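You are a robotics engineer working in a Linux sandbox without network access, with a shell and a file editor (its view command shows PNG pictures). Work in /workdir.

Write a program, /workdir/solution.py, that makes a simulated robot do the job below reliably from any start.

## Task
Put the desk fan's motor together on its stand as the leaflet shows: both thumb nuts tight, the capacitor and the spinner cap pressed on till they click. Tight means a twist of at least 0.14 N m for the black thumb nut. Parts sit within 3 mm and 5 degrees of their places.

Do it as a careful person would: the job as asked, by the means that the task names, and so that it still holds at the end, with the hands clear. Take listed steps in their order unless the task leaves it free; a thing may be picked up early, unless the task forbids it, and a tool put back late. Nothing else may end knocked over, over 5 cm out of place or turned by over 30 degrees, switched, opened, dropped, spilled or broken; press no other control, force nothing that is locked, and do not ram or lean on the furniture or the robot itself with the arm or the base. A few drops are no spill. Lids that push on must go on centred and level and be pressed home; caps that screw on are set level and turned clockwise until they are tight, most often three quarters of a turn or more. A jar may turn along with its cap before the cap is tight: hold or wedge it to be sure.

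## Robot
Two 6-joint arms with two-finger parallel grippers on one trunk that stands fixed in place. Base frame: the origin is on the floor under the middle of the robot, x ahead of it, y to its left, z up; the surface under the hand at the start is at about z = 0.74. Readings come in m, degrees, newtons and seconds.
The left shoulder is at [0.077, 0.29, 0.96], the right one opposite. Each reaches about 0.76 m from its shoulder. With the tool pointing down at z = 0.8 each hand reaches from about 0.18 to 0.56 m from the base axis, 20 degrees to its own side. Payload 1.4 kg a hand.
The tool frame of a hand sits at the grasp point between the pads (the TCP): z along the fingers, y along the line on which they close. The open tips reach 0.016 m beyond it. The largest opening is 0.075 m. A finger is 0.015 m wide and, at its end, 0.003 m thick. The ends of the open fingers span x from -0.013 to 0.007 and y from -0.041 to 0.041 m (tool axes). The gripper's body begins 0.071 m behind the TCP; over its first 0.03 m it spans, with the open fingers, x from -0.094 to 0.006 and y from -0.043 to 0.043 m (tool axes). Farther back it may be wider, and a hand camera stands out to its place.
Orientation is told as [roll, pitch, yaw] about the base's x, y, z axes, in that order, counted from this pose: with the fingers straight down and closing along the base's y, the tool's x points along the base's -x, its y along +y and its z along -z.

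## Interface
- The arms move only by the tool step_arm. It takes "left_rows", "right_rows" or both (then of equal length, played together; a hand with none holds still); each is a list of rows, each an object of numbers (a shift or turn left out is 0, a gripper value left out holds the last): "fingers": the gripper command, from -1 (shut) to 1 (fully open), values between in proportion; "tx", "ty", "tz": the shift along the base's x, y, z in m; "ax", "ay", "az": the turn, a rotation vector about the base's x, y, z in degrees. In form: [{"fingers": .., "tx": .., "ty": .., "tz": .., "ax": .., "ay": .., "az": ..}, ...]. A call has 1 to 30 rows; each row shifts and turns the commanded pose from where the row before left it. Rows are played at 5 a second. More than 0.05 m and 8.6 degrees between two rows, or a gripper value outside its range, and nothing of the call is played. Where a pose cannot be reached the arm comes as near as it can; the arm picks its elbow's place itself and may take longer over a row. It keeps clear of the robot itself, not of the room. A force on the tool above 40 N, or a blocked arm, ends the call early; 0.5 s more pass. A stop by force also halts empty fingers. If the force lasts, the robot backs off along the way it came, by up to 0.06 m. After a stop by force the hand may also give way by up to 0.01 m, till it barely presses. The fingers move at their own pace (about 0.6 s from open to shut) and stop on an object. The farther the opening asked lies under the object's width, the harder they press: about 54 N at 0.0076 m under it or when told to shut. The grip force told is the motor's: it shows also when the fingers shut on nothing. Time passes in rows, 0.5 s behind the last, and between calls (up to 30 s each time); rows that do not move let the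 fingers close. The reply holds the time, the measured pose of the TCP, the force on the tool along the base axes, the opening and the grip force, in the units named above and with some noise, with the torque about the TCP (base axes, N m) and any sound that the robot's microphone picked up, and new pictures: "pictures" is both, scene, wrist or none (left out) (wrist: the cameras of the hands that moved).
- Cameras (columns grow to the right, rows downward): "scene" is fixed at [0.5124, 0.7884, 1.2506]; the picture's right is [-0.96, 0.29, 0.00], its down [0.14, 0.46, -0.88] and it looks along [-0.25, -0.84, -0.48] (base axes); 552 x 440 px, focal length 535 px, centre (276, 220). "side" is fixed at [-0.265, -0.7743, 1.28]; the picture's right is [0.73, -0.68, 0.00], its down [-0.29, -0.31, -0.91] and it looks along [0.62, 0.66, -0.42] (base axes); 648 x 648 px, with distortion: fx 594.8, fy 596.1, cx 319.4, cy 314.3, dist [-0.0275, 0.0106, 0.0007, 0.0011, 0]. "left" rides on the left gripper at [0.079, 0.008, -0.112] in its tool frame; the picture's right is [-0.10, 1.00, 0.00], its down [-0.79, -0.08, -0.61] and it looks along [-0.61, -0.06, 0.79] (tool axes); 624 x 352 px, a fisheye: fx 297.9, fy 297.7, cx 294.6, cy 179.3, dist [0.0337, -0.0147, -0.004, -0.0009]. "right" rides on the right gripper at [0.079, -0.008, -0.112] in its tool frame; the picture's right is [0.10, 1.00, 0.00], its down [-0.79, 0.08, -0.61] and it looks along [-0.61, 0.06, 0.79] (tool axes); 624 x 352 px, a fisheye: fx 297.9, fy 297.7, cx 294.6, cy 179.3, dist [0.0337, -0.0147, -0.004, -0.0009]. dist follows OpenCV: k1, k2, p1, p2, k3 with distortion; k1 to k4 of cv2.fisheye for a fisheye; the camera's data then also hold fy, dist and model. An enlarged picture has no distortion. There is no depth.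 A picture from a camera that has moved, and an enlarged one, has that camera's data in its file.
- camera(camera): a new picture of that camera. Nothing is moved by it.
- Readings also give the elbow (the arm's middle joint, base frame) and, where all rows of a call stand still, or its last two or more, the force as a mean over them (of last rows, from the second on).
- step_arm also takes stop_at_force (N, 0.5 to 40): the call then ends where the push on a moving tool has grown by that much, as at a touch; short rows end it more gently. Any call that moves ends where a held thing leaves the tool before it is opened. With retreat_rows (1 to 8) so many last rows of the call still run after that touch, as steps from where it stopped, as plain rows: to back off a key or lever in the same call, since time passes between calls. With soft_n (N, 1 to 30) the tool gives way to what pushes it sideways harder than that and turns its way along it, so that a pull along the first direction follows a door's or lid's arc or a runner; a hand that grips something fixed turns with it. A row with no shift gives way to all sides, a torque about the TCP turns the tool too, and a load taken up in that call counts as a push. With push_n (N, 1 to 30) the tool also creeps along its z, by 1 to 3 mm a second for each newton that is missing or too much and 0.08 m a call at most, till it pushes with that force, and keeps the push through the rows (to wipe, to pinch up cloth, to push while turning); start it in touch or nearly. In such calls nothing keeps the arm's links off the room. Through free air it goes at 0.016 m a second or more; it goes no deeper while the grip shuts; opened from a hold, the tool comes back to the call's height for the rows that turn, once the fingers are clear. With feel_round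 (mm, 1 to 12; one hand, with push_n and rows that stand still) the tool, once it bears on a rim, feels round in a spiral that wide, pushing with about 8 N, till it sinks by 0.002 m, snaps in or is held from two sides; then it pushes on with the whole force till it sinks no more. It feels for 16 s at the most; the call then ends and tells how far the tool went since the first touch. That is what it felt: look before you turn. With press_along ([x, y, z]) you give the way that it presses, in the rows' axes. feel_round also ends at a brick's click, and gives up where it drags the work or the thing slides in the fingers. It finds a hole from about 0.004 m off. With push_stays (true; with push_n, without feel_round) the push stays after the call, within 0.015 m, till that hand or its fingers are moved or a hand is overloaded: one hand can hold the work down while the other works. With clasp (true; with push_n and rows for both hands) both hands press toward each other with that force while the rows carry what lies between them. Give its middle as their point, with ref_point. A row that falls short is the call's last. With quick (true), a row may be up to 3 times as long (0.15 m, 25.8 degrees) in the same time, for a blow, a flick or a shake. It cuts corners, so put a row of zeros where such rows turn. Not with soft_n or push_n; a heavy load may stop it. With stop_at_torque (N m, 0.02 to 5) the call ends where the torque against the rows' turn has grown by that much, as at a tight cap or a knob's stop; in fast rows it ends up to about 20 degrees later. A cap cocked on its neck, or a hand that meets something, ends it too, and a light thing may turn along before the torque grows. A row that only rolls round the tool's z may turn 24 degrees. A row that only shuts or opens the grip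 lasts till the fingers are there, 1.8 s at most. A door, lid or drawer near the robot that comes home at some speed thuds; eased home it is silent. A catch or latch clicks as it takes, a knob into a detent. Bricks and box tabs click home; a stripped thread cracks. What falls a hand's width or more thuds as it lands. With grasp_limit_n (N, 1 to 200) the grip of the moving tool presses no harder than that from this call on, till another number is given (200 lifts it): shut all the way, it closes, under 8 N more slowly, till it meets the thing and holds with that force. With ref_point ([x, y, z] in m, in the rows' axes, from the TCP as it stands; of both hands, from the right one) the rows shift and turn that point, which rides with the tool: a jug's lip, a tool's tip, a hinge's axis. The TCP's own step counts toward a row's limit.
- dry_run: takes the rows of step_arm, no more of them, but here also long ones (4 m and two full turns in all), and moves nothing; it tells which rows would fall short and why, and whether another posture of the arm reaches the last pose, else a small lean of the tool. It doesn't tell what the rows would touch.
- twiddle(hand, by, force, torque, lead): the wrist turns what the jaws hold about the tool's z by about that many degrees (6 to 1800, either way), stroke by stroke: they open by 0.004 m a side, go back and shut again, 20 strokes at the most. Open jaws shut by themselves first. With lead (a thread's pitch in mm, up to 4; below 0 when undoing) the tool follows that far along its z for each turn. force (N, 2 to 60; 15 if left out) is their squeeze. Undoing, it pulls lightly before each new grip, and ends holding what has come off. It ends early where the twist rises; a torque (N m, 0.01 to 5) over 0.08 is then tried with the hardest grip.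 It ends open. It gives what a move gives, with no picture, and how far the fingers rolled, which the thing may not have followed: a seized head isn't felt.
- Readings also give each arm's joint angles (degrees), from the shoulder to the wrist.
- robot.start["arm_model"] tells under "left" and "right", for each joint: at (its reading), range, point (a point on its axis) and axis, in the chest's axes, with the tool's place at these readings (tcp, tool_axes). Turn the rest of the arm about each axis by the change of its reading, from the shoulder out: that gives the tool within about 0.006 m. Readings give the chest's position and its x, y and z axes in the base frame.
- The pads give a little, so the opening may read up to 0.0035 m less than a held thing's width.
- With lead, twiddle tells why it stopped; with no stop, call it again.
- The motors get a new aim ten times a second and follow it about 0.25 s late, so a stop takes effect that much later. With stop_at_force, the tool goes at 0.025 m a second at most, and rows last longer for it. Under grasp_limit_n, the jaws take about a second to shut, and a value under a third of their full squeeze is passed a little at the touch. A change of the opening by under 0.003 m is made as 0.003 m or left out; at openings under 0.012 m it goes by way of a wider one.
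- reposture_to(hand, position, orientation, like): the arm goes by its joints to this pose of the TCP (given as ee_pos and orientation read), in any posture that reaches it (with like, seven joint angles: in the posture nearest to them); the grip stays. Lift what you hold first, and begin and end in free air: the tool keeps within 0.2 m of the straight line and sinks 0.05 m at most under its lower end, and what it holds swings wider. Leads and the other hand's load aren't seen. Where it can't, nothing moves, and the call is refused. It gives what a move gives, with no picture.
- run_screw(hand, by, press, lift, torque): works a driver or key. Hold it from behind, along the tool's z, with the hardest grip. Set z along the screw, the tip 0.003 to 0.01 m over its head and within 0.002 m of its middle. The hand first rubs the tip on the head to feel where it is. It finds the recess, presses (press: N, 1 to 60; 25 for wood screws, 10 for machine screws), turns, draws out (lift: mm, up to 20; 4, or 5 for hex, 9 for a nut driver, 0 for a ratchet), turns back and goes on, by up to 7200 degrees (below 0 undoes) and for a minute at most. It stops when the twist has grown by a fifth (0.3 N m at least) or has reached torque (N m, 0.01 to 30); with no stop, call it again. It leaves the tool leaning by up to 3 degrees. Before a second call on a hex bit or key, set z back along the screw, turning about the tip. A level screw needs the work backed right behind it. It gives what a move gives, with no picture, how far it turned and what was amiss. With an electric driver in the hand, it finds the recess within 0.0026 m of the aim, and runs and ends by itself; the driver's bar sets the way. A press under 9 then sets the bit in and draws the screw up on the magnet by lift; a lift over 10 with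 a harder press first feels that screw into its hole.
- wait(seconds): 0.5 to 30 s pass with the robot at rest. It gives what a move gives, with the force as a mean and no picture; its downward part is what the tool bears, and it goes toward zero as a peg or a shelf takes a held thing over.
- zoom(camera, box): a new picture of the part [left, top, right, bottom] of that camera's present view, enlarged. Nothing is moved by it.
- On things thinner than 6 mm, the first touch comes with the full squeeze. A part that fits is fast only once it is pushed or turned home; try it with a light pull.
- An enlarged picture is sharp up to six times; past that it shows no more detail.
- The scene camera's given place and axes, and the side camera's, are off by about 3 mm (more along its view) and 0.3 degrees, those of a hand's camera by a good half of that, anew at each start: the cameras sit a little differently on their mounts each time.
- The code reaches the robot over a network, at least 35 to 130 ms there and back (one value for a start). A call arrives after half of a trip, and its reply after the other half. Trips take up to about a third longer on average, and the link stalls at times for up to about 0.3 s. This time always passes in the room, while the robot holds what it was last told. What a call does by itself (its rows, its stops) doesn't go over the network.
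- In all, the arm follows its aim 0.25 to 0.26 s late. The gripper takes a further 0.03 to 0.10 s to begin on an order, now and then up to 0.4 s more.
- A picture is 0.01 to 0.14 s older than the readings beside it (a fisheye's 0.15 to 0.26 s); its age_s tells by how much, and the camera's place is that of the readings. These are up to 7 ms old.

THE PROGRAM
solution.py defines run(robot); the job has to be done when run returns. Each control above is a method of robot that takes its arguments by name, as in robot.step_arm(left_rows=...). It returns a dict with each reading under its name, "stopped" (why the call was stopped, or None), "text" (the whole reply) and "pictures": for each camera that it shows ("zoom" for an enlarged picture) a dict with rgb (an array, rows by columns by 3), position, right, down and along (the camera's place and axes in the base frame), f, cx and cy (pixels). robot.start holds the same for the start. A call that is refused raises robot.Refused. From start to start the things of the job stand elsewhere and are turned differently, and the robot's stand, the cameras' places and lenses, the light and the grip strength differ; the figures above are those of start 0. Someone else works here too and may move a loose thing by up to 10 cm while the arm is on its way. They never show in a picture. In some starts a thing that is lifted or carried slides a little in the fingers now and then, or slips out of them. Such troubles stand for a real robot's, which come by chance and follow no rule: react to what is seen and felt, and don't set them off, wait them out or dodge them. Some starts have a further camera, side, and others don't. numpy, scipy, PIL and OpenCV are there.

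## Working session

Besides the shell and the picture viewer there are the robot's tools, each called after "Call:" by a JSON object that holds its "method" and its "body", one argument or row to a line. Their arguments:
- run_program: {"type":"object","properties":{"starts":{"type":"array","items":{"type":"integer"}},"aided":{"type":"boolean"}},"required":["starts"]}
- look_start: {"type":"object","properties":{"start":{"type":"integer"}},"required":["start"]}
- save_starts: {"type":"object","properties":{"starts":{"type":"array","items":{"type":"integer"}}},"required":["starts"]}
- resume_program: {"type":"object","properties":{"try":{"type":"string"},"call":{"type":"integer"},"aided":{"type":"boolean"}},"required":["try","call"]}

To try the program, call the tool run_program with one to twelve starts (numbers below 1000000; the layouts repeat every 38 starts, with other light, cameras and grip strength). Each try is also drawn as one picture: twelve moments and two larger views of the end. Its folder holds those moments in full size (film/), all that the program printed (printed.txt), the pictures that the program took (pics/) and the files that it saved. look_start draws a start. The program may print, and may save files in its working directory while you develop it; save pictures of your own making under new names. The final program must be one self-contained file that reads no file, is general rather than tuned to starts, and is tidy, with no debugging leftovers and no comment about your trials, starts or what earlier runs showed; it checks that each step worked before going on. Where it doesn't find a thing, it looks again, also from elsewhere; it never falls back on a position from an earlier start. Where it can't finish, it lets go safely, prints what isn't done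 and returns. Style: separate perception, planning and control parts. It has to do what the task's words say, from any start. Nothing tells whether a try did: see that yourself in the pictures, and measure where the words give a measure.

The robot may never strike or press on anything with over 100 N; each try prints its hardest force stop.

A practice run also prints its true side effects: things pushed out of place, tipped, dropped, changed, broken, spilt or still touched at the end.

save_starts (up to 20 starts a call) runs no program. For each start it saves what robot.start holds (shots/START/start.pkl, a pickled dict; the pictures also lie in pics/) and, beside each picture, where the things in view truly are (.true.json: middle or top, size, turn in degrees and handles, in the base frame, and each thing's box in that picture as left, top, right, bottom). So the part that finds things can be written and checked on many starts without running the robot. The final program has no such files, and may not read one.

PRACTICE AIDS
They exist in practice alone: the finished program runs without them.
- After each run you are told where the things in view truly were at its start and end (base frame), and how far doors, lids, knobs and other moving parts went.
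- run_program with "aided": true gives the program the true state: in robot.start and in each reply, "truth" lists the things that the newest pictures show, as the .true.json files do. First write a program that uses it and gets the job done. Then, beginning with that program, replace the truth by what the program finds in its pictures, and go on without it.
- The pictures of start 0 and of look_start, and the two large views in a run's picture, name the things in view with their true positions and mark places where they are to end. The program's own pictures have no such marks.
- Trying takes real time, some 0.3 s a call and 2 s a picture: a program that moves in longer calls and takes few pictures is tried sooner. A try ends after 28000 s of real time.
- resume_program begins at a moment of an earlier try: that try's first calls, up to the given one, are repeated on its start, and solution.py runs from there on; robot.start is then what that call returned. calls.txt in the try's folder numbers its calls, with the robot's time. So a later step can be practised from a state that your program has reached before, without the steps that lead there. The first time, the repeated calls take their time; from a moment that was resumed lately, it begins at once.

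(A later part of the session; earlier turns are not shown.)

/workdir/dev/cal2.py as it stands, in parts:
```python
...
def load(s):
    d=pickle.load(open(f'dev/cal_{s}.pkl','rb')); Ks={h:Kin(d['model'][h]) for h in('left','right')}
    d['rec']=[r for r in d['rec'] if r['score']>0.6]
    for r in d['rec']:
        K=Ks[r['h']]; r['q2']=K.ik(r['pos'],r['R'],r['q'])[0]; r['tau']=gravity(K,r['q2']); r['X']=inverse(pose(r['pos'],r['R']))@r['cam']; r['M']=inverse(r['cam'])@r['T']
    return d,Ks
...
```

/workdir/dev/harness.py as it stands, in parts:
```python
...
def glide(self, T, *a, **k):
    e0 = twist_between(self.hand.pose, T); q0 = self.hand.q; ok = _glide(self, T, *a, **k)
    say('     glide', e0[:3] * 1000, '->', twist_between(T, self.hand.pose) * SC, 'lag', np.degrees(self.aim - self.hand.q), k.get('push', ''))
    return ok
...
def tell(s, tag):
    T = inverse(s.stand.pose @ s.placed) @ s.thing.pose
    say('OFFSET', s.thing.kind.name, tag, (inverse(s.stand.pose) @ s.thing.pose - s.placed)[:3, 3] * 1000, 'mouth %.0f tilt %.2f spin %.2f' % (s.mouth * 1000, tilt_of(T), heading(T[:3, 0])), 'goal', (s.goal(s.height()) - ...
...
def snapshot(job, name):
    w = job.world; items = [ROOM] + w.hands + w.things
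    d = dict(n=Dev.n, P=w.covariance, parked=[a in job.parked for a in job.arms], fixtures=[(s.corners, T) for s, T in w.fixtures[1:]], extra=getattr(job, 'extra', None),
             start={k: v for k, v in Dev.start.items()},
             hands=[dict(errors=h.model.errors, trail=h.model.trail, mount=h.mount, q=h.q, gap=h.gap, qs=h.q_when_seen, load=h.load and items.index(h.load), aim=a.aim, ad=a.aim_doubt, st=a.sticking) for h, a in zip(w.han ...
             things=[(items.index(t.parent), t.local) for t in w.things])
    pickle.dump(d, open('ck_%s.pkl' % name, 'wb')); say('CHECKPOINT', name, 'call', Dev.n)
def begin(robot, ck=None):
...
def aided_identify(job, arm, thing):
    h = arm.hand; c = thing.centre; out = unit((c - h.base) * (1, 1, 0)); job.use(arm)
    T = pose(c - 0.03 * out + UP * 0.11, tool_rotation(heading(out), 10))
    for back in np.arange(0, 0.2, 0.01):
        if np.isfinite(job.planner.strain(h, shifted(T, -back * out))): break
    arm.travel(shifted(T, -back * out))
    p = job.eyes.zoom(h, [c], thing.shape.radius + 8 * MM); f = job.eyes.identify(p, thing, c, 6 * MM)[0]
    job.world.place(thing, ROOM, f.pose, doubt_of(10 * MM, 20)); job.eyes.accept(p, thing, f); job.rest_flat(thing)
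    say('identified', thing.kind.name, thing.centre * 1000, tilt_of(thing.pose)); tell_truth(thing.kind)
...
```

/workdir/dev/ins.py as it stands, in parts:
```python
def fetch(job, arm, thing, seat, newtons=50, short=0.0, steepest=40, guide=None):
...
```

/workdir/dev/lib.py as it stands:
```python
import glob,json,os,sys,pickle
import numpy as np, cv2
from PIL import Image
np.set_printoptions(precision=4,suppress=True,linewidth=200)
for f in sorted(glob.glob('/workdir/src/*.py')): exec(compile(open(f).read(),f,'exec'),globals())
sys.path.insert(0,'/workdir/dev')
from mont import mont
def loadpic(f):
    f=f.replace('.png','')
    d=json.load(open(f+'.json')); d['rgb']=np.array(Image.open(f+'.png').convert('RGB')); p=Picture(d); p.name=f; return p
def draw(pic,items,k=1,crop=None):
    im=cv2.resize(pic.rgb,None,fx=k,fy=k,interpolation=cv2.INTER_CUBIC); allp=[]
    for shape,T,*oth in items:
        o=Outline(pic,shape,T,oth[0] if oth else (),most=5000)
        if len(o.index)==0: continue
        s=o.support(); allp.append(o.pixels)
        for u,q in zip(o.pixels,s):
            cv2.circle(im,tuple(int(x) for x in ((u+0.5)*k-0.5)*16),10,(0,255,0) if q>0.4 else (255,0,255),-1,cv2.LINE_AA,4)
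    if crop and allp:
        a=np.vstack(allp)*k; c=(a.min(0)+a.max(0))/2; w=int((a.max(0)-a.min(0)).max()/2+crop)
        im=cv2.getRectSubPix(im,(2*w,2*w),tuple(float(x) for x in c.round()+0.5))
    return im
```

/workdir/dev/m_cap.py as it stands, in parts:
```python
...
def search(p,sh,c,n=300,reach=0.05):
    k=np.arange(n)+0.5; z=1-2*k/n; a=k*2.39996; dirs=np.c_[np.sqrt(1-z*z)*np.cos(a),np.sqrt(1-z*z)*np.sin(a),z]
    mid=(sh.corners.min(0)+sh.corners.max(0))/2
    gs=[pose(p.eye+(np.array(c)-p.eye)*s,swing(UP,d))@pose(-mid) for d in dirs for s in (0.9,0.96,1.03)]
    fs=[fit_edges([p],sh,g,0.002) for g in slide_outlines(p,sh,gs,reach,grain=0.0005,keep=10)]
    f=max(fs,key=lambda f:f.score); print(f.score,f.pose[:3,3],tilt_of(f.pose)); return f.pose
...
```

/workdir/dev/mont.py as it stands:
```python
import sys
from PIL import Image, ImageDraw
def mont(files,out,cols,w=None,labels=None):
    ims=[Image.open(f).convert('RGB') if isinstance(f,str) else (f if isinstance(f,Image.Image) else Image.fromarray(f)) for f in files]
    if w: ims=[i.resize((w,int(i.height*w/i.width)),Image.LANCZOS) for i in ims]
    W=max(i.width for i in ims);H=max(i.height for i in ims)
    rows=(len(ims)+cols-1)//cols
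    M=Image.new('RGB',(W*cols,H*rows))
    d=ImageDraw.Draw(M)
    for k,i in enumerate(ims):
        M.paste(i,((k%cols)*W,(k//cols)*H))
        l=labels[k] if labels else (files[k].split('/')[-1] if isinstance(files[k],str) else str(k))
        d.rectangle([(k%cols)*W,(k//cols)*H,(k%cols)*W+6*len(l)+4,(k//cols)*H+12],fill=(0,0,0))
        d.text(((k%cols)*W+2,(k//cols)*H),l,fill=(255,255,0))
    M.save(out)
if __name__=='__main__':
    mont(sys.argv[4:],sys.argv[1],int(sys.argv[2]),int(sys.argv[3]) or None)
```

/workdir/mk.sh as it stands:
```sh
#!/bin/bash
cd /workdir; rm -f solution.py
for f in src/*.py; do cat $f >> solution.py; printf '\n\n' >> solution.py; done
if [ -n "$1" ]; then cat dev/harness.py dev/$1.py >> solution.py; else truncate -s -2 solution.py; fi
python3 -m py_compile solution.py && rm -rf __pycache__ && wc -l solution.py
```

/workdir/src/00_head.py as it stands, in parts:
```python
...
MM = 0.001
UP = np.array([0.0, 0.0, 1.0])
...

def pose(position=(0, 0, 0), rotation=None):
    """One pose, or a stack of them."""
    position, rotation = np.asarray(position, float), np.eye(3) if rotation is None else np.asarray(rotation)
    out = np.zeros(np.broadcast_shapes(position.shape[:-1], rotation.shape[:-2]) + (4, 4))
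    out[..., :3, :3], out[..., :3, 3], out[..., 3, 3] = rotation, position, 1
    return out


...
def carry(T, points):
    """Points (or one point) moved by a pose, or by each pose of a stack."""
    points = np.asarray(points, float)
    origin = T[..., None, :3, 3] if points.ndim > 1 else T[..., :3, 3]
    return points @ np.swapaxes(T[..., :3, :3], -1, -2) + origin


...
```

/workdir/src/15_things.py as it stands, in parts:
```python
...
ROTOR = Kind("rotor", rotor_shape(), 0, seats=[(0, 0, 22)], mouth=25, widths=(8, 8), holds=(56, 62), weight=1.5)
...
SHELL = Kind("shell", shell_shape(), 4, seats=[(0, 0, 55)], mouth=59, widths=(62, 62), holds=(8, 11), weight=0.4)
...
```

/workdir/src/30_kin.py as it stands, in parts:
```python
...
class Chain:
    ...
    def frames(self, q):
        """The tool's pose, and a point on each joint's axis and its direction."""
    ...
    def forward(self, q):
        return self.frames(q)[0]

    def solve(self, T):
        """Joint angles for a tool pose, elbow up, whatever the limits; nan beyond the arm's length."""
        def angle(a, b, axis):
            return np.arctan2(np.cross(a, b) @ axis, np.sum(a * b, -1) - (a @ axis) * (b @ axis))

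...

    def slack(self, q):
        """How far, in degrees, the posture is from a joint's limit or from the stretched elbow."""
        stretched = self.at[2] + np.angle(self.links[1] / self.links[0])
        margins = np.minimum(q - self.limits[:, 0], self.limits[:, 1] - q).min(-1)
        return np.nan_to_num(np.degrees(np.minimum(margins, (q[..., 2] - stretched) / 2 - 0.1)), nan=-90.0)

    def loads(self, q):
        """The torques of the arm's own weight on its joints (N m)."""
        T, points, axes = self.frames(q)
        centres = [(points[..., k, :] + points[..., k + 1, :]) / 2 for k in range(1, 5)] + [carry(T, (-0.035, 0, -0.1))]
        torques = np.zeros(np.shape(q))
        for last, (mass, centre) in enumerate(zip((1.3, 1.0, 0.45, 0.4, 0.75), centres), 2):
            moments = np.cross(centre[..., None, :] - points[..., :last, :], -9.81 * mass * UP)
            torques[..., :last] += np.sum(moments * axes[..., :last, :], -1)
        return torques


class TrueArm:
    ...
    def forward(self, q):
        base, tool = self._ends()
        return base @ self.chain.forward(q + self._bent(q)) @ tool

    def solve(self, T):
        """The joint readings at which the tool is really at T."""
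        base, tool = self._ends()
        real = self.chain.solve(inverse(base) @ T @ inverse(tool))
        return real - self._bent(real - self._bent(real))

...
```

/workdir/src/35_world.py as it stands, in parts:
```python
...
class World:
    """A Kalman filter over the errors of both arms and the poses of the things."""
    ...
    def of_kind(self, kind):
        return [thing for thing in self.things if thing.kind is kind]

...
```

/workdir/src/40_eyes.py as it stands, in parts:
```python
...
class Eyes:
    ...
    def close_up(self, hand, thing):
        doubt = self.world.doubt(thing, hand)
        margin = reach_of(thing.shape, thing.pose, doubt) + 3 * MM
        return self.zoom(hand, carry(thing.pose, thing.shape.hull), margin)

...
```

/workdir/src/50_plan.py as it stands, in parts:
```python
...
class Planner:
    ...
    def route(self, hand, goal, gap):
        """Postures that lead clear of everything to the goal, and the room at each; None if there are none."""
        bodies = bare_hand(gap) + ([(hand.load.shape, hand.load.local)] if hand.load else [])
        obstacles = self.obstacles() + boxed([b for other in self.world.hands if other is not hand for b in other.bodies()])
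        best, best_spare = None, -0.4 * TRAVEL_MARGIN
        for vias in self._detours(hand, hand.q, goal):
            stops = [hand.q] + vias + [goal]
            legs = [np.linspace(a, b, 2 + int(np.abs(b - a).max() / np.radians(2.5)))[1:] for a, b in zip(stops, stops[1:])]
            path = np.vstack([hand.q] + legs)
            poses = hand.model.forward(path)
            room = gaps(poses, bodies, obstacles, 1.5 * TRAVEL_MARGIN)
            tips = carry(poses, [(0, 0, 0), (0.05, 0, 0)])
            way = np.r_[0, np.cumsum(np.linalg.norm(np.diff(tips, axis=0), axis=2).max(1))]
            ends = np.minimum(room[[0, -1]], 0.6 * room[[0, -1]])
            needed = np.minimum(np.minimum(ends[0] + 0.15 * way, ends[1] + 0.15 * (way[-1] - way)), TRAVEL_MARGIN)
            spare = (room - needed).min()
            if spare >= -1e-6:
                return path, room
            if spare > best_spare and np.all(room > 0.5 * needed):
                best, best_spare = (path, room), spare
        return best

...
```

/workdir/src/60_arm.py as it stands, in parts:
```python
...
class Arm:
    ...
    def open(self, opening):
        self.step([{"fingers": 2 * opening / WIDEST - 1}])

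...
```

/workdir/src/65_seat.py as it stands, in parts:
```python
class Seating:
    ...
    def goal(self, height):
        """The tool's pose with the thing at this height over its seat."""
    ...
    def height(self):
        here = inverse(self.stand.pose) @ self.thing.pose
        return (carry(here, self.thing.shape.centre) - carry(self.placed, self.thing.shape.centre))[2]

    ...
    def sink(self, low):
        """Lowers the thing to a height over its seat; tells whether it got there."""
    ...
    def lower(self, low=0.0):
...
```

```bash
cd /workdir && cat > dev/t_self.py <<'E'
from lib import *
import re
out=pickle.load(open(sys.argv[1],'rb'))
st=pickle.load(open('/workdir/shots/31/start.pkl','rb')); w=World(st); h=w.hands[0]
print(h.chain.points)
for az,z,yaw,lean,poses,text in out:
    m=re.search(r'row (\d+): ([^;]*);',text)
    rs=[np.linalg.norm((T[:3,3]-h.base)[:2]) for T in poses]
    if not m: print(az,z,yaw,lean,'free to %.2f'%rs[-1]); continue
    k=int(m.group(1))-1
    if 'other arm' in text: continue
    cam=carry(poses[k],(0.079,0,-0.112)); q=h.chain.solve(poses[k]); _,pts,_=h.chain.frames(q)
    print(az,z,yaw,lean,'r %.2f'%rs[k],k,m.group(2)[14:],'cam',cam.round(3),'camr %.3f'%np.linalg.norm((cam-h.base)[:2]),'wrist',pts[4].round(3), np.degrees(q).round())
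E
python3 dev/t_self.py runs/018_start31/out.pkl | cut -c1-190
```

```text
[[0.0599 0.2998 0.9191]
 [0.0795 0.296  0.96  ]
 [0.1071 0.2907 1.2225]
 [0.3548 0.2429 1.2236]
 [0.3935 0.2354 1.1496]
 [0.3547 0.2429 1.1143]]
-25 0.77 0 0 r 0.14 22 meet the robot's body cam [0.115 0.274 0.882] camr 0.061 wrist [0.262 0.205 0.936] [ 25.   6. 155.  19.  90.   0.]
-25 0.77 0 -25 r 0.13 23 meet the robot's body cam [0.156 0.255 0.905] camr 0.106 wrist [0.31  0.183 0.885] [ 25.  29. 135.  40.  90.   0.]
-25 0.77 0 25 r 0.25 11 meet the robot's body cam [0.179 0.244 0.838] camr 0.131 wrist [0.291 0.192 0.956] [ 25.   8. 154.  -7.  90.   0.]
-25 0.77 45 0 r 0.14 22 meet the robot's body cam [0.113 0.214 0.882] camr 0.101 wrist [0.266 0.246 0.936] [ 15.   4. 157.  19.  90.  35.]
-25 0.77 45 -25 r 0.12 24 meet the robot's body cam [0.146 0.241 0.905] camr 0.104 wrist [0.308 0.284 0.887] [  4.  26. 143.  35.  80.  22.]
-25 0.77 45 25 r 0.26 10 meet the robot's body cam [0.184 0.149 0.838] camr 0.195 wrist [0.3   0.16  0.951] [ 30.  12. 147.   4. 109.  47.]
-25 0.77 -45 0 r 0.18 18 meet the robot's body cam [0.196 0.298 0.882] camr 0.136 wrist [0.271 0.161 0.936] [ 33.  11. 148.  20.  90. -37.]
-25 0.77 -45 -25 r 0.17 19 meet the robot's body cam [0.206 0.251 0.905] camr 0.154 wrist [0.278 0.1   0.887] [ 42.  31. 131.  40. 101. -25.]
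-25 0.77 -45 25 r 0.18 18 meet the robot's body cam [0.182 0.335 0.838] camr 0.128 wrist [0.249 0.241 0.95 ] [ 17.  -3. 165.   3.  70. -50.]
-25 0.77 90 0 r 0.17 19 meet the robot's body cam [0.181 0.156 0.882] camr 0.187 wrist [0.271 0.26  0.936] [ 11.   4. 157.  19.  90.  76.]
-25 0.77 90 -25 r 0.16 20 meet the robot's body cam [0.195 0.21  0.905] camr 0.162 wrist [0.289 0.338 0.892] [-10.  21. 150.  24.  70.  53.]
-25 0.77 90 25 r 0.20 16 meet the robot's body cam [0.191 0.107 0.838] camr 0.233 wrist [0.261 0.166 0.937] [ 34.  10. 149.  25. 115. 100.]
-25 0.77 -90 0 r 0.21 15 meet the robot's body cam [0.284 0.283 0.882] camr 0.224 wrist [0.263 0.148 0.936] [ 37.  11. 148.  21.  90. -78.]
-25 0.77 -90 25 r 0.20 16 meet the robot's body cam [0.291 0.323 0.838] camr 0.233 wrist [0.292 0.232 0.937] [  16.   10.  149.   25.   65. -100.]
-25 0.83 0 0 r 0.16 20 meet the robot's body cam [0.133 0.266 0.942] camr 0.081 wrist [0.28  0.197 0.996] [ 25.  -4. 145.  39.  90.   0.]
-25 0.83 0 -25 r 0.14 21 meet the robot's body cam [0.165 0.251 0.965] camr 0.116 wrist [0.319 0.179 0.945] [ 25.  19. 131.  56.  90.   0.]
-25 0.83 0 25 r 0.18 18 meet the robot's body cam [0.115 0.274 0.898] camr 0.061 wrist [0.228 0.221 1.016] [ 25. -27. 161.  20.  90.   0.]
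-25 0.83 45 0 r 0.13 23 meet the robot's body cam [0.103 0.218 0.942] camr 0.093 wrist [0.257 0.25  0.996] [ 14. -13. 153.  41.  90.  34.]
-25 0.83 45 -25 r 0.14 22 meet the robot's body cam [0.164 0.232 0.965] camr 0.124 wrist [0.327 0.275 0.947] [  5.  15. 136.  52.  80.  23.]
-25 0.83 45 25 r 0.15 21 meet the robot's body cam [0.084 0.196 0.898] camr 0.107 wrist [0.199 0.204 1.01 ] [ 35. -30. 162.  33. 110.  52.]
-25 0.83 -45 0 r 0.16 20 meet the robot's body cam [0.178 0.306 0.942] camr 0.118 wrist [0.253 0.169 0.996] [ 34.  -6. 147.  39.  90. -36.]
-25 0.83 -45 25 r 0.17 19 meet the robot's body cam [0.173 0.34  0.898] camr 0.120 wrist [0.24  0.246 1.01 ] [ 17. -23. 159.  29.  70. -51.]
-25 0.83 90 0 r 0.16 20 meet the robot's body cam [0.172 0.161 0.942] camr 0.178 wrist [0.262 0.265 0.996] [ 10. -13. 152.  41.  90.  75.]
-25 0.83 90 -25 r 0.16 20 meet the robot's body cam [0.195 0.21  0.965] camr 0.162 wrist [0.289 0.338 0.952] [-10.   6. 147.  43.  70.  53.]
-25 0.83 90 25 r 0.17 19 meet the robot's body cam [0.164 0.12  0.898] camr 0.207 wrist [0.233 0.178 0.996] [ 35. -10. 149.  45. 115. 101.]
-25 0.83 -90 0 r 0.18 18 meet the robot's body cam [0.256 0.295 0.942] camr 0.197 wrist [0.235 0.159 0.996] [ 39.  -8. 149.  39.  90. -76.]
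-25 0.83 -90 25 r 0.17 19 meet the robot's body cam [0.264 0.336 0.898] camr 0.207 wrist [0.265 0.245 0.996] [  15.  -10.  149.   45.   65. -101.]
-25 0.89 0 0 r 0.15 21 meet the robot's body cam [0.124 0.27  1.002] camr 0.071 wrist [0.271 0.201 1.056] [ 25. -14. 138.  56.  90.   0.]
-25 0.89 0 -25 r 0.09 21 meet the robot's body cam [0.119 0.272 1.025] camr 0.066 wrist [0.274 0.2   1.005] [ 25.  -0. 136.  69.  90.   0.]
-25 0.89 0 25 r 0.21 15 meet the robot's body cam [0.142 0.261 0.958] camr 0.091 wrist [0.255 0.209 1.076] [ 25. -25. 146.  35.  90.   0.]
-25 0.89 45 0 r 0.10 26 meet the robot's body cam [0.076 0.231 1.002] camr 0.071 wrist [0.23  0.264 1.056] [ 12. -30. 147.  63.  90.  32.]
-25 0.89 45 -25 free to 0.09
-25 0.89 45 25 r 0.12 24 meet the robot's body cam [0.057 0.208 0.958] camr 0.091 wrist [0.17  0.215 1.069] [ 37. -46. 153.  59. 111.  55.]
-25 0.89 -45 0 r 0.10 26 meet the robot's body cam [0.124 0.332 1.002] camr 0.071 wrist [0.196 0.192 1.056] [ 38. -30. 147.  63.  90. -32.]
-25 0.89 -45 25 r 0.12 24 meet the robot's body cam [0.128 0.361 0.958] camr 0.091 wrist [0.196 0.269 1.069] [ 13. -46. 153.  59.  69. -55.]
-25 0.89 90 0 r 0.13 23 meet the robot's body cam [0.144 0.173 1.002] camr 0.152 wrist [0.236 0.28  1.056] [  6. -29. 147.  62.  90.  71.]
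-25 0.89 90 -25 r 0.12 24 meet the robot's body cam [0.158 0.227 1.025] camr 0.122 wrist [0.251 0.36  1.01 ] [-18. -12. 145.  64.  72.  45.]
-25 0.89 90 25 r 0.12 24 meet the robot's body cam [0.118 0.141 0.958] camr 0.169 wrist [0.186 0.197 1.055] [ 39. -30. 147.  70. 114. 106.]
-25 0.89 -90 0 r 0.12 24 meet the robot's body cam [0.202 0.321 1.002] camr 0.144 wrist [0.178 0.181 1.056] [ 45. -32. 148.  64.  90. -70.]
-25 0.89 -90 25 r 0.12 24 meet the robot's body cam [0.219 0.357 0.958] camr 0.169 wrist [0.22  0.269 1.055] [  11.  -31.  147.   70.   66. -106.]
-25 0.95 0 0 r 0.09 27 meet the robot's body cam [0.07  0.295 1.062] camr 0.011 wrist [0.217 0.226 1.116] [ 25. -32. 134.  77.  90.   0.]
-25 0.95 0 -25 free to 0.09
-25 0.95 0 25 r 0.17 19 meet the robot's body cam [0.106 0.278 1.018] camr 0.051 wrist [0.219 0.226 1.136] [ 25. -38. 138.  56.  90.   0.]
-25 0.95 45 0 r 0.09 27 meet the robot's body cam [0.067 0.235 1.062] camr 0.065 wrist [0.222 0.269 1.116] [ 11. -34. 135.  79.  90.  31.]
-25 0.95 45 -25 r 0.09 17 meet the robot's body cam [0.119 0.253 1.085] camr 0.075 wrist [0.281 0.299 1.066] [  0. -10. 130.  84.  82.  18.]
-25 0.95 45 25 r 0.10 26 meet the robot's body cam [0.039 0.217 1.018] camr 0.086 wrist [0.151 0.222 1.128] [ 40. -49. 139.  77. 112.  58.]
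-25 0.95 -45 0 r 0.09 27 meet the robot's body cam [0.114 0.336 1.062] camr 0.065 wrist [0.187 0.195 1.116] [ 39. -34. 135.  79.  90. -31.]
-25 0.95 -45 25 r 0.10 26 meet the robot's body cam [0.11  0.369 1.018] camr 0.086 wrist [0.178 0.28  1.128] [ 10. -49. 139.  77.  68. -58.]
-25 0.95 90 0 r 0.11 25 meet the robot's body cam [0.126 0.182 1.062] camr 0.135 wrist [0.218 0.291 1.116] [  3. -35. 136.  80.  90.  68.]
-25 0.95 90 -25 r 0.11 25 meet the robot's body cam [0.149 0.231 1.085] camr 0.113 wrist [0.241 0.366 1.07 ] [-20. -19. 136.  81.  73.  42.]
-25 0.95 90 25 r 0.11 25 meet the robot's body cam [0.109 0.146 1.018] camr 0.162 wrist [0.177 0.2   1.114] [ 40. -34. 135.  87. 114. 107.]
-25 0.95 -90 0 r 0.11 25 meet the robot's body cam [0.193 0.325 1.062] camr 0.135 wrist [0.168 0.185 1.116] [ 47. -36. 136.  80.  90. -68.]
-25 0.95 -90 25 r 0.11 25 meet the robot's body cam [0.21  0.361 1.018] camr 0.162 wrist [0.211 0.274 1.114] [  10.  -34.  135.   87.   66. -107.]
10 0.77 0 0 r 0.14 22 meet the robot's body cam [0.12  0.31  0.882] camr 0.061 wrist [0.28  0.338 0.936] [-10.   6. 155.  19.  90.   0.]
10 0.77 0 -25 r 0.10 26 meet the robot's body cam [0.134 0.313 0.905] camr 0.076 wrist [0.302 0.342 0.885] [-10.  26. 143.  36.  90.   0.]
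10 0.77 0 25 r 0.24 12 meet the robot's body cam [0.179 0.321 0.838] camr 0.121 wrist [0.302 0.342 0.956] [-10.   6. 157.  -8.  90.   0.]
10 0.77 45 0 r 0.15 21 meet the robot's body cam [0.162 0.261 0.882] camr 0.109 wrist [0.27  0.375 0.936] [-20.   6. 155.  19.  90.  35.]
10 0.77 45 -25 r 0.14 22 meet the robot's body cam [0.184 0.304 0.905] camr 0.124 wrist [0.293 0.432 0.887] [-30.  28. 138.  37.  80.  23.]
10 0.77 45 25 r 0.20 16 meet the robot's body cam [0.189 0.237 0.838] camr 0.143 wrist [0.277 0.312 0.95 ] [ -3.   1. 160.   2. 109.  49.]
10 0.77 -45 0 r 0.14 22 meet the robot's body cam [0.133 0.369 0.882] camr 0.101 wrist [0.273 0.299 0.936] [  0.   4. 157.  19.  90. -35.]
10 0.77 -45 -25 r 0.12 24 meet the robot's body cam [0.158 0.335 0.905] camr 0.104 wrist [0.304 0.25  0.887] [ 11.  26. 143.  35. 100. -22.]
10 0.77 -45 25 r 0.22 14 meet the robot's body cam [0.179 0.406 0.838] camr 0.160 wrist [0.288 0.366 0.95 ] [-16.   5. 156.   3.  71. -48.]
10 0.77 90 0 r 0.18 18 meet the robot's body cam [0.251 0.253 0.882] camr 0.197 wrist [0.266 0.39  0.936] [-24.   6. 155.  19.  90.  76.]
10 0.77 90 -25 r 0.18 18 meet the robot's body cam [0.241 0.307 0.905] camr 0.182 wrist [0.247 0.465 0.893] [-41.  23. 146.  25.  69.  56.]
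10 0.77 90 25 r 0.17 19 meet the robot's body cam [0.248 0.212 0.838] camr 0.207 wrist [0.272 0.299 0.936] [  0.   4. 156.  25. 115. 101.]
10 0.77 -90 0 r 0.16 20 meet the robot's body cam [0.204 0.405 0.882] camr 0.178 wrist [0.264 0.281 0.936] [  5.   2. 159.  18.  90. -75.]
10 0.77 -90 -25 r 0.16 20 meet the robot's body cam [0.213 0.351 0.905] camr 0.162 wrist [0.271 0.203 0.892] [ 25.  21. 150.  24. 110. -53.]
10 0.77 -90 25 r 0.17 19 meet the robot's body cam [0.207 0.446 0.838] camr 0.207 wrist [0.259 0.373 0.936] [ -20.    4.  156.   25.   65. -101.]
10 0.83 0 0 r 0.16 20 meet the robot's body cam [0.14  0.314 0.942] camr 0.081 wrist [0.3   0.342 0.996] [-10.  -4. 145.  39.  90.   0.]
10 0.83 0 -25 r 0.12 23 meet the robot's body cam [0.154 0.316 0.965] camr 0.096 wrist [0.322 0.346 0.945] [-10.  15. 136.  54.  90.   0.]
10 0.83 0 25 r 0.18 18 meet the robot's body cam [0.12  0.31  0.898] camr 0.061 wrist [0.242 0.332 1.016] [-10. -27. 161.  20.  90.   0.]
10 0.83 45 0 r 0.14 22 meet the robot's body cam [0.152 0.259 0.942] camr 0.101 wrist [0.26  0.374 0.996] [-20. -11. 151.  40.  90.  35.]
10 0.83 45 -25 r 0.14 22 meet the robot's body cam [0.184 0.304 0.965] camr 0.124 wrist [0.293 0.432 0.947] [-30.  15. 136.  52.  80.  23.]
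10 0.83 45 25 r 0.15 21 meet the robot's body cam [0.139 0.228 0.898] camr 0.107 wrist [0.228 0.301 1.01 ] [ -0. -30. 162.  33. 110.  52.]
10 0.83 -45 0 r 0.13 23 meet the robot's body cam [0.123 0.368 0.942] camr 0.093 wrist [0.263 0.296 0.996] [  1. -13. 153.  41.  90. -34.]
10 0.83 -45 -25 r 0.13 23 meet the robot's body cam [0.168 0.336 0.965] camr 0.114 wrist [0.314 0.252 0.947] [ 11.  13. 138.  52. 100. -22.]
10 0.83 -45 25 r 0.14 22 meet the robot's body cam [0.1   0.392 0.898] camr 0.101 wrist [0.209 0.355 1.009] [-20. -34. 163.  36.  70. -53.]
10 0.83 90 0 r 0.16 20 meet the robot's body cam [0.231 0.25  0.942] camr 0.178 wrist [0.246 0.388 0.996] [-25. -13. 152.  41.  90.  75.]
10 0.83 90 -25 r 0.18 18 meet the robot's body cam [0.241 0.307 0.965] camr 0.182 wrist [0.247 0.465 0.953] [-41.   9. 143.  42.  69.  56.]
10 0.83 90 25 r 0.15 21 meet the robot's body cam [0.228 0.209 0.898] camr 0.191 wrist [0.252 0.295 0.996] [  1. -15. 153.  47. 114. 103.]
10 0.83 -90 0 r 0.15 21 meet the robot's body cam [0.194 0.404 0.942] camr 0.170 wrist [0.254 0.278 0.996] [  6. -16. 154.  41.  90. -74.]
10 0.83 -90 -25 r 0.15 21 meet the robot's body cam [0.203 0.35  0.965] camr 0.152 wrist [0.261 0.2   0.952] [ 26.   4. 148.  43. 110. -51.]
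10 0.83 -90 25 r 0.15 21 meet the robot's body cam [0.187 0.443 0.898] camr 0.191 wrist [0.239 0.37  0.996] [ -21.  -15.  153.   47.   66. -103.]
10 0.89 0 0 r 0.15 21 meet the robot's body cam [0.13  0.312 1.002] camr 0.071 wrist [0.29  0.34  1.056] [-10. -14. 138.  56.  90.   0.]
10 0.89 0 -25 r 0.09 21 meet the robot's body cam [0.125 0.311 1.025] camr 0.066 wrist [0.292 0.341 1.005] [-10.  -0. 136.  69.  90.   0.]
10 0.89 0 25 r 0.21 15 meet the robot's body cam [0.15  0.316 0.958] camr 0.091 wrist [0.272 0.337 1.076] [-10. -25. 146.  35.  90.   0.]
10 0.89 45 0 r 0.09 27 meet the robot's body cam [0.103 0.251 1.002] camr 0.065 wrist [0.21  0.368 1.056] [-24. -32. 148.  64.  90.  31.]
10 0.89 45 -25 free to 0.09
10 0.89 45 25 r 0.12 24 meet the robot's body cam [0.11  0.223 0.958] camr 0.091 wrist [0.199 0.294 1.069] [  2. -46. 153.  59. 111.  55.]
10 0.89 -45 0 r 0.10 26 meet the robot's body cam [0.094 0.362 1.002] camr 0.071 wrist [0.234 0.29  1.056] [  3. -30. 147.  63.  90. -32.]
10 0.89 -45 -25 free to 0.09
10 0.89 -45 25 r 0.12 24 meet the robot's body cam [0.081 0.389 0.958] camr 0.091 wrist [0.189 0.353 1.069] [-22. -46. 153.  59.  69. -55.]
10 0.89 90 0 r 0.12 24 meet the robot's body cam [0.192 0.243 1.002] camr 0.144 wrist [0.205 0.384 1.056] [-30. -32. 148.  64.  90.  70.]
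10 0.89 90 -25 r 0.12 24 meet the robot's body cam [0.182 0.297 1.025] camr 0.122 wrist [0.182 0.459 1.01 ] [-53. -12. 145.  64.  72.  45.]
10 0.89 90 25 r 0.12 24 meet the robot's body cam [0.199 0.204 0.958] camr 0.169 wrist [0.223 0.288 1.055] [  4. -30. 147.  70. 114. 106.]
10 0.89 -90 0 r 0.12 24 meet the robot's body cam [0.164 0.398 1.002] camr 0.144 wrist [0.225 0.27  1.056] [ 10. -32. 148.  64.  90. -70.]
10 0.89 -90 -25 r 0.11 25 meet the robot's body cam [0.164 0.343 1.025] camr 0.113 wrist [0.218 0.189 1.01 ] [ 35. -13. 147.  65. 107. -42.]
10 0.89 -90 25 r 0.12 24 meet the robot's body cam [0.157 0.438 0.958] camr 0.169 wrist [0.209 0.367 1.055] [ -24.  -31.  147.   70.   66. -106.]
10 0.95 0 0 r 0.09 27 meet the robot's body cam [0.071 0.302 1.062] camr 0.011 wrist [0.231 0.33  1.116] [-10. -32. 134.  77.  90.   0.]
10 0.95 0 -25 free to 0.09
10 0.95 0 25 r 0.17 19 meet the robot's body cam [0.11  0.309 1.018] camr 0.051 wrist [0.233 0.33  1.136] [-10. -38. 138.  56.  90.   0.]
10 0.95 45 0 r 0.09 27 meet the robot's body cam [0.103 0.251 1.062] camr 0.065 wrist [0.21  0.368 1.116] [-24. -34. 135.  79.  90.  31.]
10 0.95 45 -25 r 0.09 17 meet the robot's body cam [0.135 0.296 1.085] camr 0.075 wrist [0.241 0.426 1.066] [-35. -10. 130.  84.  82.  18.]
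10 0.95 45 25 r 0.09 27 meet the robot's body cam [0.08  0.218 1.018] camr 0.084 wrist [0.169 0.285 1.128] [  7. -52. 140.  80. 112.  60.]
10 0.95 -45 0 r 0.09 27 meet the robot's body cam [0.084 0.361 1.062] camr 0.065 wrist [0.224 0.287 1.116] [  4. -34. 135.  79.  90. -31.]
10 0.95 -45 -25 r 0.09 17 meet the robot's body cam [0.129 0.329 1.085] camr 0.075 wrist [0.274 0.243 1.066] [ 15. -10. 130.  84.  98. -18.]
10 0.95 -45 25 r 0.10 26 meet the robot's body cam [0.061 0.385 1.018] camr 0.086 wrist [0.168 0.351 1.128] [-25. -49. 139.  77.  68. -58.]
10 0.95 90 0 r 0.11 25 meet the robot's body cam [0.182 0.241 1.062] camr 0.135 wrist [0.194 0.383 1.116] [-32. -35. 136.  80.  90.  68.]
10 0.95 90 -25 r 0.10 26 meet the robot's body cam [0.163 0.293 1.085] camr 0.103 wrist [0.159 0.457 1.069] [-58. -21. 137.  83.  73.  39.]
10 0.95 90 25 r 0.11 25 meet the robot's body cam [0.189 0.202 1.018] camr 0.162 wrist [0.213 0.285 1.114] [  5. -34. 135.  87. 114. 107.]
10 0.95 -90 0 r 0.11 25 meet the robot's body cam [0.155 0.397 1.062] camr 0.135 wrist [0.214 0.268 1.116] [ 12. -36. 136.  80.  90. -68.]
10 0.95 -90 -25 r 0.11 25 meet the robot's body cam [0.164 0.343 1.085] camr 0.113 wrist [0.218 0.189 1.07 ] [ 35. -19. 136.  81. 107. -42.]
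10 0.95 -90 25 r 0.11 25 meet the robot's body cam [0.148 0.436 1.018] camr 0.162 wrist [0.198 0.366 1.114] [ -25.  -34.  135.   87.   66. -107.]
```

```bash
cd /workdir && cat > dev/t_self.py <<'E'
from lib import *
import re
from scipy.optimize import differential_evolution
out=pickle.load(open('runs/018_start31/out.pkl','rb'))
st=pickle.load(open('/workdir/shots/31/start.pkl','rb')); w=World(st); h=w.hands[0]
hit,free,tags=[],[],[]
for az,z,yaw,lean,poses,text in out:
    m=re.search(r'row (\d+): ([^;]*);',text)
    if not m or 'other arm' in text: continue
    k=int(m.group(1))-1; hit.append(poses[k]); free.append(poses[k-1]); tags.append((az,z,yaw,lean))
hit,free=np.array(hit),np.array(free)
def boxd(p,lo,hi): d=np.maximum(lo-p,p-hi); return np.linalg.norm(np.maximum(d,0),axis=-1)+np.minimum(d.max(-1),0)
def seg(p,a,b): t=np.clip(np.sum((p-a)*(b-a),-1)/np.sum((b-a)**2,-1),0,1); return np.linalg.norm(p-a-t[...,None]*(b-a),axis=-1)
def prep(T): return T,h.chain.frames(h.chain.solve(T))[1]
H,F=prep(hit),prep(free)
def clear(x,D):
    T,pts=D
    balls=[(x[0:3]*(1,0,1),x[3]),(np.r_[x[4],x[5],x[6]],x[7]),(np.r_[x[4],-x[5],x[6]],x[7]),(np.r_[x[12],0,x[13]],x[14])]
    res=[]
    for c,r in balls:
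        p=carry(T,c)
        res.append(np.minimum.reduce([boxd(p,np.array([-.1,-.42,x[8]]),np.array([.15,.42,x[9]])),seg(p,np.r_[h.base[:2],.88],np.r_[h.base[:2],x[10]])-x[11],seg(p,pts[:,1],pts[:,2])-x[15]])-r)
    return np.min(res,0)
def cost(x):
    a,b=clear(x,H),clear(x,F); return np.sum(np.maximum(a,0)*4)+np.sum(np.maximum(-b,0))
B=[(.05,.16),(0,0.001),(-.2,-.08),(.01,.06),(-.08,0),(0,.06),(-.14,-.06),(.02,.08),(.78,.86),(.86,.92),(.92,1.0),(.02,.07),(-.06,.08),(-.22,-.08),(.01,.08),(0,.05)]
r=differential_evolution(cost,B,popsize=10,maxiter=250,seed=1,tol=1e-4,polish=False)
print(r.x.round(3),r.fun); a,b=clear(r.x,H),clear(r.x,F)
print('missed',[(t,round(x*1000)) for t,x in zip(tags,a) if x>0.002]); print('over',[(t,round(x*1000)) for t,x in zip(tags,b) if x<-0.012])
E
OMP_NUM_THREADS=1 python3 dev/t_self.py
```

```text
[ 0.074  0.    -0.131  0.039 -0.028  0.001 -0.06   0.08   0.808  0.86   0.964  0.022 -0.06  -0.08   0.08   0.031] 0.3180554497257631
missed [((-25, 0.77, -90, 25), 3), ((-25, 0.83, 0, -25), 3), ((-25, 0.83, 45, -25), 5), ((-25, 0.89, 90, -25), 2), ((-25, 0.95, 45, -25), 4), ((10, 0.95, 45, -25), 4), ((10, 0.95, -45, -25), 4)]
over [((-25, 0.83, 45, 25), -15), ((10, 0.77, 0, -25), -12), ((10, 0.83, -45, 25), -13), ((10, 0.95, 45, 25), -13)]
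```

```bash
cd /workdir && python3 - <<'E'
p='src/30_kin.py'; s=open(p).read()
a=s.index('    def slack(self, q):'); b=s.index('    def loads(self, q):')
s=s[:a]+'''    def elbow_room(self, q):
        """How far the hand is from the robot's shelf, from the arm's foot and from the upper arm."""
        T, points, _ = self.frames(q)
        balls = carry(T, [(0.074, 0, -0.131), (-0.028, 0, -0.06), (-0.06, 0, -0.08)])
        shelf = np.linalg.norm(balls - np.clip(balls, (-0.1, -0.42, 0.81), (0.15, 0.42, 0.86)), axis=-1)
        foot = distance_to_line(balls, self.points[0] - 0.04 * UP, self.points[0] + 0.045 * UP) - 0.022
        upper = distance_to_line(balls, points[..., 1:2, :], points[..., 2:3, :]) - 0.031
        return (np.minimum(shelf, np.minimum(foot, upper)) - (0.039, 0.08, 0.08)).min(-1)

    def slack(self, q):
        """How far, in degrees, the posture is from a joint's limit, the stretched elbow and the robot itself."""
        stretched = self.at[2] + np.angle(self.links[1] / self.links[0])
        margins = np.minimum(q - self.limits[:, 0], self.limits[:, 1] - q).min(-1)
        margins = np.degrees(np.minimum(margins, (q[..., 2] - stretched) / 2 - 0.1))
        return np.nan_to_num(np.minimum(margins, self.elbow_room(q) / (2 * MM) - 2), nan=-90.0)

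'''+s[b:]
open(p,'w').write(s)
p='src/00_head.py'; s=open(p).read()
s=s.replace('''def pose(position=''','''def distance_to_line(points, a, b):
    """Of points from the stretch between a and b."""
    share = np.clip(np.sum((points - a) * (b - a), -1) / np.sum((b - a) ** 2, -1), 0, 1)
    return np.linalg.norm(points - a - share[..., None] * (b - a), axis=-1)


def pose(position=''')
open(p,'w').write(s)
p='src/50_plan.py'; s=open(p).read()
s=s.replace('''            poses = hand.model.forward(path)
''','''            slack = hand.chain.slack(path)
            if slack.min() < min(slack[0], slack[-1], 2) - 0.5:
                continue
            poses = hand.model.forward(path)
''')
open(p,'w').write(s)
p='dev/harness.py'; s=open(p).read()
s=s.replace('''    for back in np.arange(0, 0.2, 0.01):
''','''    for back in sorted(np.arange(-0.1, 0.2, 0.01), key=abs):
''')
open(p,'w').write(s)
E
cat > dev/x3.py <<'E'
exec(open('/workdir/dev/ins.py').read())
@guarded
def run(robot):
    job = begin(robot, '/workdir/runs/017_start31/ck_after_collar.pkl'); w, e, P = job.world, job.eyes, job.planner; L, R = job.arms
    one = lambda k: w.of_kind(k)[0]
    s = fetch(job, R, one(SHELL), SHELL.seats[0], guide=one(ROTOR))
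    s.lower(0.023); snapshot(job, 'shell_step')
    for k in range(6):
        for push in (1, 2, 3.5, 5, 8):
            R.glide(s.goal(s.height() - 2 * MM), push=push); tell(s, 'push %.1f' % push)
            if s.height() < 0.017: break
        if k == 0: e.close_up(R.hand, one(SHELL))
        R.glide(s.goal(0.036), push=0); R.glide(s.goal(0.036)); s.sink(0.031); s.sink(0.023)
E
./mk.sh x3
```

```text
1704 solution.py
```

Call:
{"method": "resume_program", "body": {
  "try": "017_start31",
  "call": 126,
  "aided": true
}}

```text
start 31: the program ran to its end; ended at 322 s after 72 calls; force stops 0; side effects: fan shell is still touched; picture: runs/019_start31/film.png
truly, at the start (base frame, m): blue motor stand middle [0.446, 0.037, 0.783], turned -47.0 degrees; bronze bush middle [0.429, 0.322, 0.756], turned 159.0 degrees; wound stator middle [0.335, -0.134, 0.765], turned 160.0 degrees; rotor with its shaft middle [0.51, 0.324, 0.804], turned -87.0 degrees; red fibre collar middle [0.521, 0.268, 0.753], turned -105.0 degrees; front motor shell middle [0.281, -0.337, 0.755], turned -72.0 degrees; teal fan blade middle [0.462, -0.237, 0.761], turned -95.0 degrees; black thumb nut middle [0.256, 0.371, 0.746], turned -121.0 degrees; black thumb nut middle [0.289, 0.269, 0.754], turned 44.0 degrees; yellow run capacitor middle [0.334, 0.266, 0.755], turned -30.0 degrees; white spinner cap middle [0.405, 0.366, 0.758], turned -146.0 degrees; small fan parts board middle [0.415, 0.319, 0.752], turned -87.0 degrees; large fan parts board middle [0.418, -0.225, 0.744], turned -95.0 degrees; fan motor leaflet middle [0.686, -0.016, 0.873], turned -89.0 degrees; red t-shirt middle [0.691, 0.339, 0.772], its own corners (two of the hem, then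 the upper outer ends) [[0.687, 0.418, 0.741], [0.695, 0.346, 0.741], [0.593, 0.29, 0.741], [0.768, 0.394, 0.741]], the middle of its top edge [0.669, 0.256, 0.745], 20% lying open
truly, at the end (base frame, m): blue motor stand middle [0.446, 0.037, 0.783], turned -47.0 degrees; bronze bush middle [0.438, 0.047, 0.766], turned 43.0 degrees; wound stator middle [0.437, 0.046, 0.786], turned 133.0 degrees; rotor with its shaft middle [0.438, 0.047, 0.814], turned -123.0 degrees; red fibre collar middle [0.438, 0.047, 0.8], turned 56.0 degrees; front motor shell middle [0.437, 0.045, 0.828], turned 43.0 degrees; teal fan blade middle [0.462, -0.237, 0.761], turned -95.0 degrees; black thumb nut middle [0.256, 0.371, 0.746], turned -121.0 degrees; black thumb nut middle [0.289, 0.269, 0.754], turned 44.0 degrees; yellow run capacitor middle [0.333, 0.266, 0.755], turned -99.0 degrees; white spinner cap middle [0.404, 0.366, 0.758], turned -146.0 degrees; fan motor leaflet middle [0.686, -0.016, 0.873], turned -89.0 degrees; large fan parts board middle [0.418, -0.225, 0.744], turned -95.0 degrees; small fan parts board middle [0.414, 0.32, 0.752], turned -87.0 degrees; red t-shirt middle [0.691, 0.339, 0.772], its own corners (two of the hem, then the upper outer ends) [[0.687, 0.418, 0.741], [0.695, 0.346, 0.741], [0.593, 0.29, 0.741], [0.768, 0.394, 0.741]], the middle of its top edge [0.669, 0.256, 0.745], 20% lying open
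calls 198 sim 322.4 real 533 cpu 21
```

```bash
cd /workdir && grep -E "OFFSET|Error|SETBACK" runs/019_start31/dev.txt | grep -v before | cut -c1-130; ls runs/019_start31/pics | tail -3
```

```text
[141 259] OFFSET shell after look [-0.5   1.1  78.78] mouth 59 tilt 0.77 spin 0.15 goal [ 0.27 -0.73]
[145 266] OFFSET shell after sink [-0.37  1.25 22.83] mouth 59 tilt 0.15 spin -0.03 goal [-0.53 -1.07]
[146 267] OFFSET shell push 1.0 [-0.42  1.31 23.06] mouth 59 tilt 0.17 spin 0.18 goal [-0.49 -1.1 ]
[147 268] OFFSET shell push 2.0 [-0.1   1.31 22.99] mouth 59 tilt 0.34 spin -0.09 goal [-0.66 -0.83]
[148 269] OFFSET shell push 3.5 [ 0.4   1.2  22.06] mouth 59 tilt 0.17 spin 0.01 goal [-0.99 -0.43]
[149 270] OFFSET shell push 5.0 [ 0.4   0.88 22.15] mouth 59 tilt 0.13 spin -0.02 goal [-0.77 -0.23]
[150 271] OFFSET shell push 8.0 [ 0.4   0.65 21.84] mouth 59 tilt 0.15 spin 0.01 goal [-0.63 -0.1 ]
[153 274] OFFSET shell after sink [ 0.43  0.   32.03] mouth 59 tilt 0.41 spin 0.02 goal [-0.02  0.35]
[154 275] OFFSET shell after sink [ 0.21  1.21 22.5 ] mouth 59 tilt 0.30 spin -0.08 goal [-0.79 -0.56]
[155 276] OFFSET shell push 1.0 [-0.21  1.2  22.71] mouth 59 tilt 0.32 spin 0.33 goal [-0.51 -0.83]
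[156 277] OFFSET shell push 2.0 [-0.12  1.15 22.51] mouth 59 tilt 0.32 spin 0.09 goal [-0.54 -0.74]
[157 278] OFFSET shell push 3.5 [ 0.23  0.91 21.99] mouth 59 tilt 0.20 spin -0.05 goal [-0.62 -0.37]
[158 279] OFFSET shell push 5.0 [-0.09  0.9  21.7 ] mouth 59 tilt 0.23 spin -0.03 goal [-0.42 -0.57]
[159 280] OFFSET shell push 8.0 [ 0.21  0.22 21.2 ] mouth 59 tilt 0.10 spin -0.00 goal [-0.14  0.06]
[162 283] OFFSET shell after sink [ 0.22 -0.25 30.47] mouth 59 tilt 0.29 spin 0.02 goal [0.3  0.42]
[163 284] OFFSET shell after sink [ 0.26  1.12 22.79] mouth 59 tilt 0.23 spin -0.05 goal [-0.79 -0.46]
[164 286] OFFSET shell push 1.0 [ 0.25  1.22 22.61] mouth 59 tilt 0.32 spin -0.02 goal [-0.84 -0.52]
[165 286] OFFSET shell push 2.0 [-0.08  0.98 22.5 ] mouth 59 tilt 0.29 spin 0.04 goal [-0.49 -0.59]
[166 288] OFFSET shell push 3.5 [-0.08  0.98 22.1 ] mouth 59 tilt 0.29 spin 0.04 goal [-0.5  -0.59]
[167 288] OFFSET shell push 5.0 [-0.07  0.76 21.8 ] mouth 59 tilt 0.29 spin 0.01 goal [-0.34 -0.44]
[168 290] OFFSET shell push 8.0 [ 0.25  0.31 21.3 ] mouth 59 tilt 0.15 spin -0.04 goal [-0.24  0.05]
[171 293] OFFSET shell after sink [ 0.64  0.07 30.58] mouth 59 tilt 0.02 spin -0.08 goal [-0.13  0.5 ]
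[172 294] OFFSET shell after sink [ 0.35  0.69 22.96] mouth 59 tilt 0.15 spin -0.03 goal [-0.61 -0.17]
[173 295] OFFSET shell push 1.0 [ 0.35  1.23 23.36] mouth 59 tilt 0.11 spin -0.01 goal [-0.97 -0.51]
[174 296] OFFSET shell push 2.0 [ 0.32  1.19 23.09] mouth 59 tilt 0.23 spin -0.05 goal [-0.88 -0.46]
[175 297] OFFSET shell push 3.5 [ 0.31  1.06 22.59] mouth 59 tilt 0.23 spin 0.00 goal [-0.79 -0.39]
[176 298] OFFSET shell push 5.0 [ 0.47  0.66 21.88] mouth 59 tilt 0.12 spin -0.02 goal [-0.6  -0.07]
[177 299] OFFSET shell push 8.0 [-0.16  0.41 21.09] mouth 59 tilt 0.15 spin -0.02 goal [-0.05 -0.31]
[179 302] OFFSET shell after sink [ 0.3   0.26 32.65] mouth 59 tilt 0.23 spin -0.01 goal [-0.06  0.11]
[180 303] OFFSET shell after sink [-0.1   1.06 22.81] mouth 59 tilt 0.32 spin -0.05 goal [-0.48 -0.66]
[181 304] OFFSET shell push 1.0 [-0.1   1.32 22.8 ] mouth 59 tilt 0.32 spin -0.01 goal [-0.67 -0.84]
[182 305] OFFSET shell push 2.0 [-0.12  1.04 22.49] mouth 59 tilt 0.23 spin 0.05 goal [-0.48 -0.69]
[183 306] OFFSET shell push 3.5 [ 0.1   0.92 22.1 ] mouth 59 tilt 0.23 spin -0.01 goal [-0.55 -0.44]
[184 307] OFFSET shell push 5.0 [ 0.18  0.68 21.59] mouth 59 tilt 0.15 spin -0.01 goal [-0.46 -0.25]
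[185 308] OFFSET shell push 8.0 [ 0.48  0.38 21.09] mouth 59 tilt 0.10 spin 0.01 goal [-0.44  0.15]
[188 311] OFFSET shell after sink [ 0.37 -0.26 28.17] mouth 59 tilt 0.29 spin -0.08 goal [0.15 0.52]
[189 313] OFFSET shell after sink [ 0.37  0.5  22.91] mouth 59 tilt 0.29 spin 0.03 goal [-0.43  0.07]
[190 314] OFFSET shell push 1.0 [ 0.37  0.57 22.91] mouth 59 tilt 0.29 spin 0.04 goal [-0.49  0.02]
[191 315] OFFSET shell push 2.0 [ 0.27  0.53 22.79] mouth 59 tilt 0.15 spin 0.05 goal [-0.39 -0.07]
[192 316] OFFSET shell push 3.5 [ 0.26  0.54 21.99] mouth 59 tilt 0.15 spin 0.10 goal [-0.41 -0.09]
[193 317] OFFSET shell push 5.0 [ 0.26  0.68 21.69] mouth 59 tilt 0.15 spin 0.10 goal [-0.52 -0.18]
[194 318] OFFSET shell push 8.0 [ 0.31  0.23 21.3 ] mouth 59 tilt 0.10 spin 0.02 goal [-0.21  0.13]
[197 321] OFFSET shell after sink [ 0.33 -0.18 29.66] mouth 59 tilt 0.23 spin -0.21 goal [0.18 0.43]
[198 322] OFFSET shell after sink [ 0.28 -0.03 22.81] mouth 59 tilt 0.15 spin 0.08 goal [0.01 0.32]
168_zoom.png
178_zoom.json
178_zoom.png
```

```bash
cd /workdir && ls runs/019_start31/pics | tail -12; grep -E "match (rotor|shell|stand)" runs/019_start31/dev.txt | cut -c1-150 | tail -4; python3 dev/mont.py v/a.png 2 700 $(ls runs/019_start31/pics/*zoom.png | tail -3) $(ls runs/019_start31/ov/*.jpg | tail -2 | head -1)
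```

```text
157_zoom.json
157_zoom.png
163_zoom.json
163_zoom.png
166_zoom.json
166_zoom.png
167_zoom.json
167_zoom.png
168_zoom.json
168_zoom.png
178_zoom.json
178_zoom.png
[137 252] match shell score 0.62 share 1.00 inn [-0.01  0.28 -0.68 -0.06  0.05  0.08] sd [0.59 1.14 1.01 2.89 1.69 1.52] t 1.4
[139 259] match stand score 0.81 share 0.52 inn [ 0.56 -0.78 -0.45 -0.05  0.1  -0.08] sd [1.25 1.19 0.7  0.19 0.19 0.17] t 0.4
[140 259] match rotor score 0.73 share 0.59 inn [-0.39 -0.53  0.1   0.03 -0.04 -0.21] sd [0.34 0.32 0.43 0.15 0.14 1.5 ] t 0.4
[141 259] match shell score 0.58 share 1.00 inn [-0.06 -0.04  0.09  0.03 -0.03 -0.02] sd [0.24 0.25 0.25 0.18 0.18 0.18] t 0.4
```

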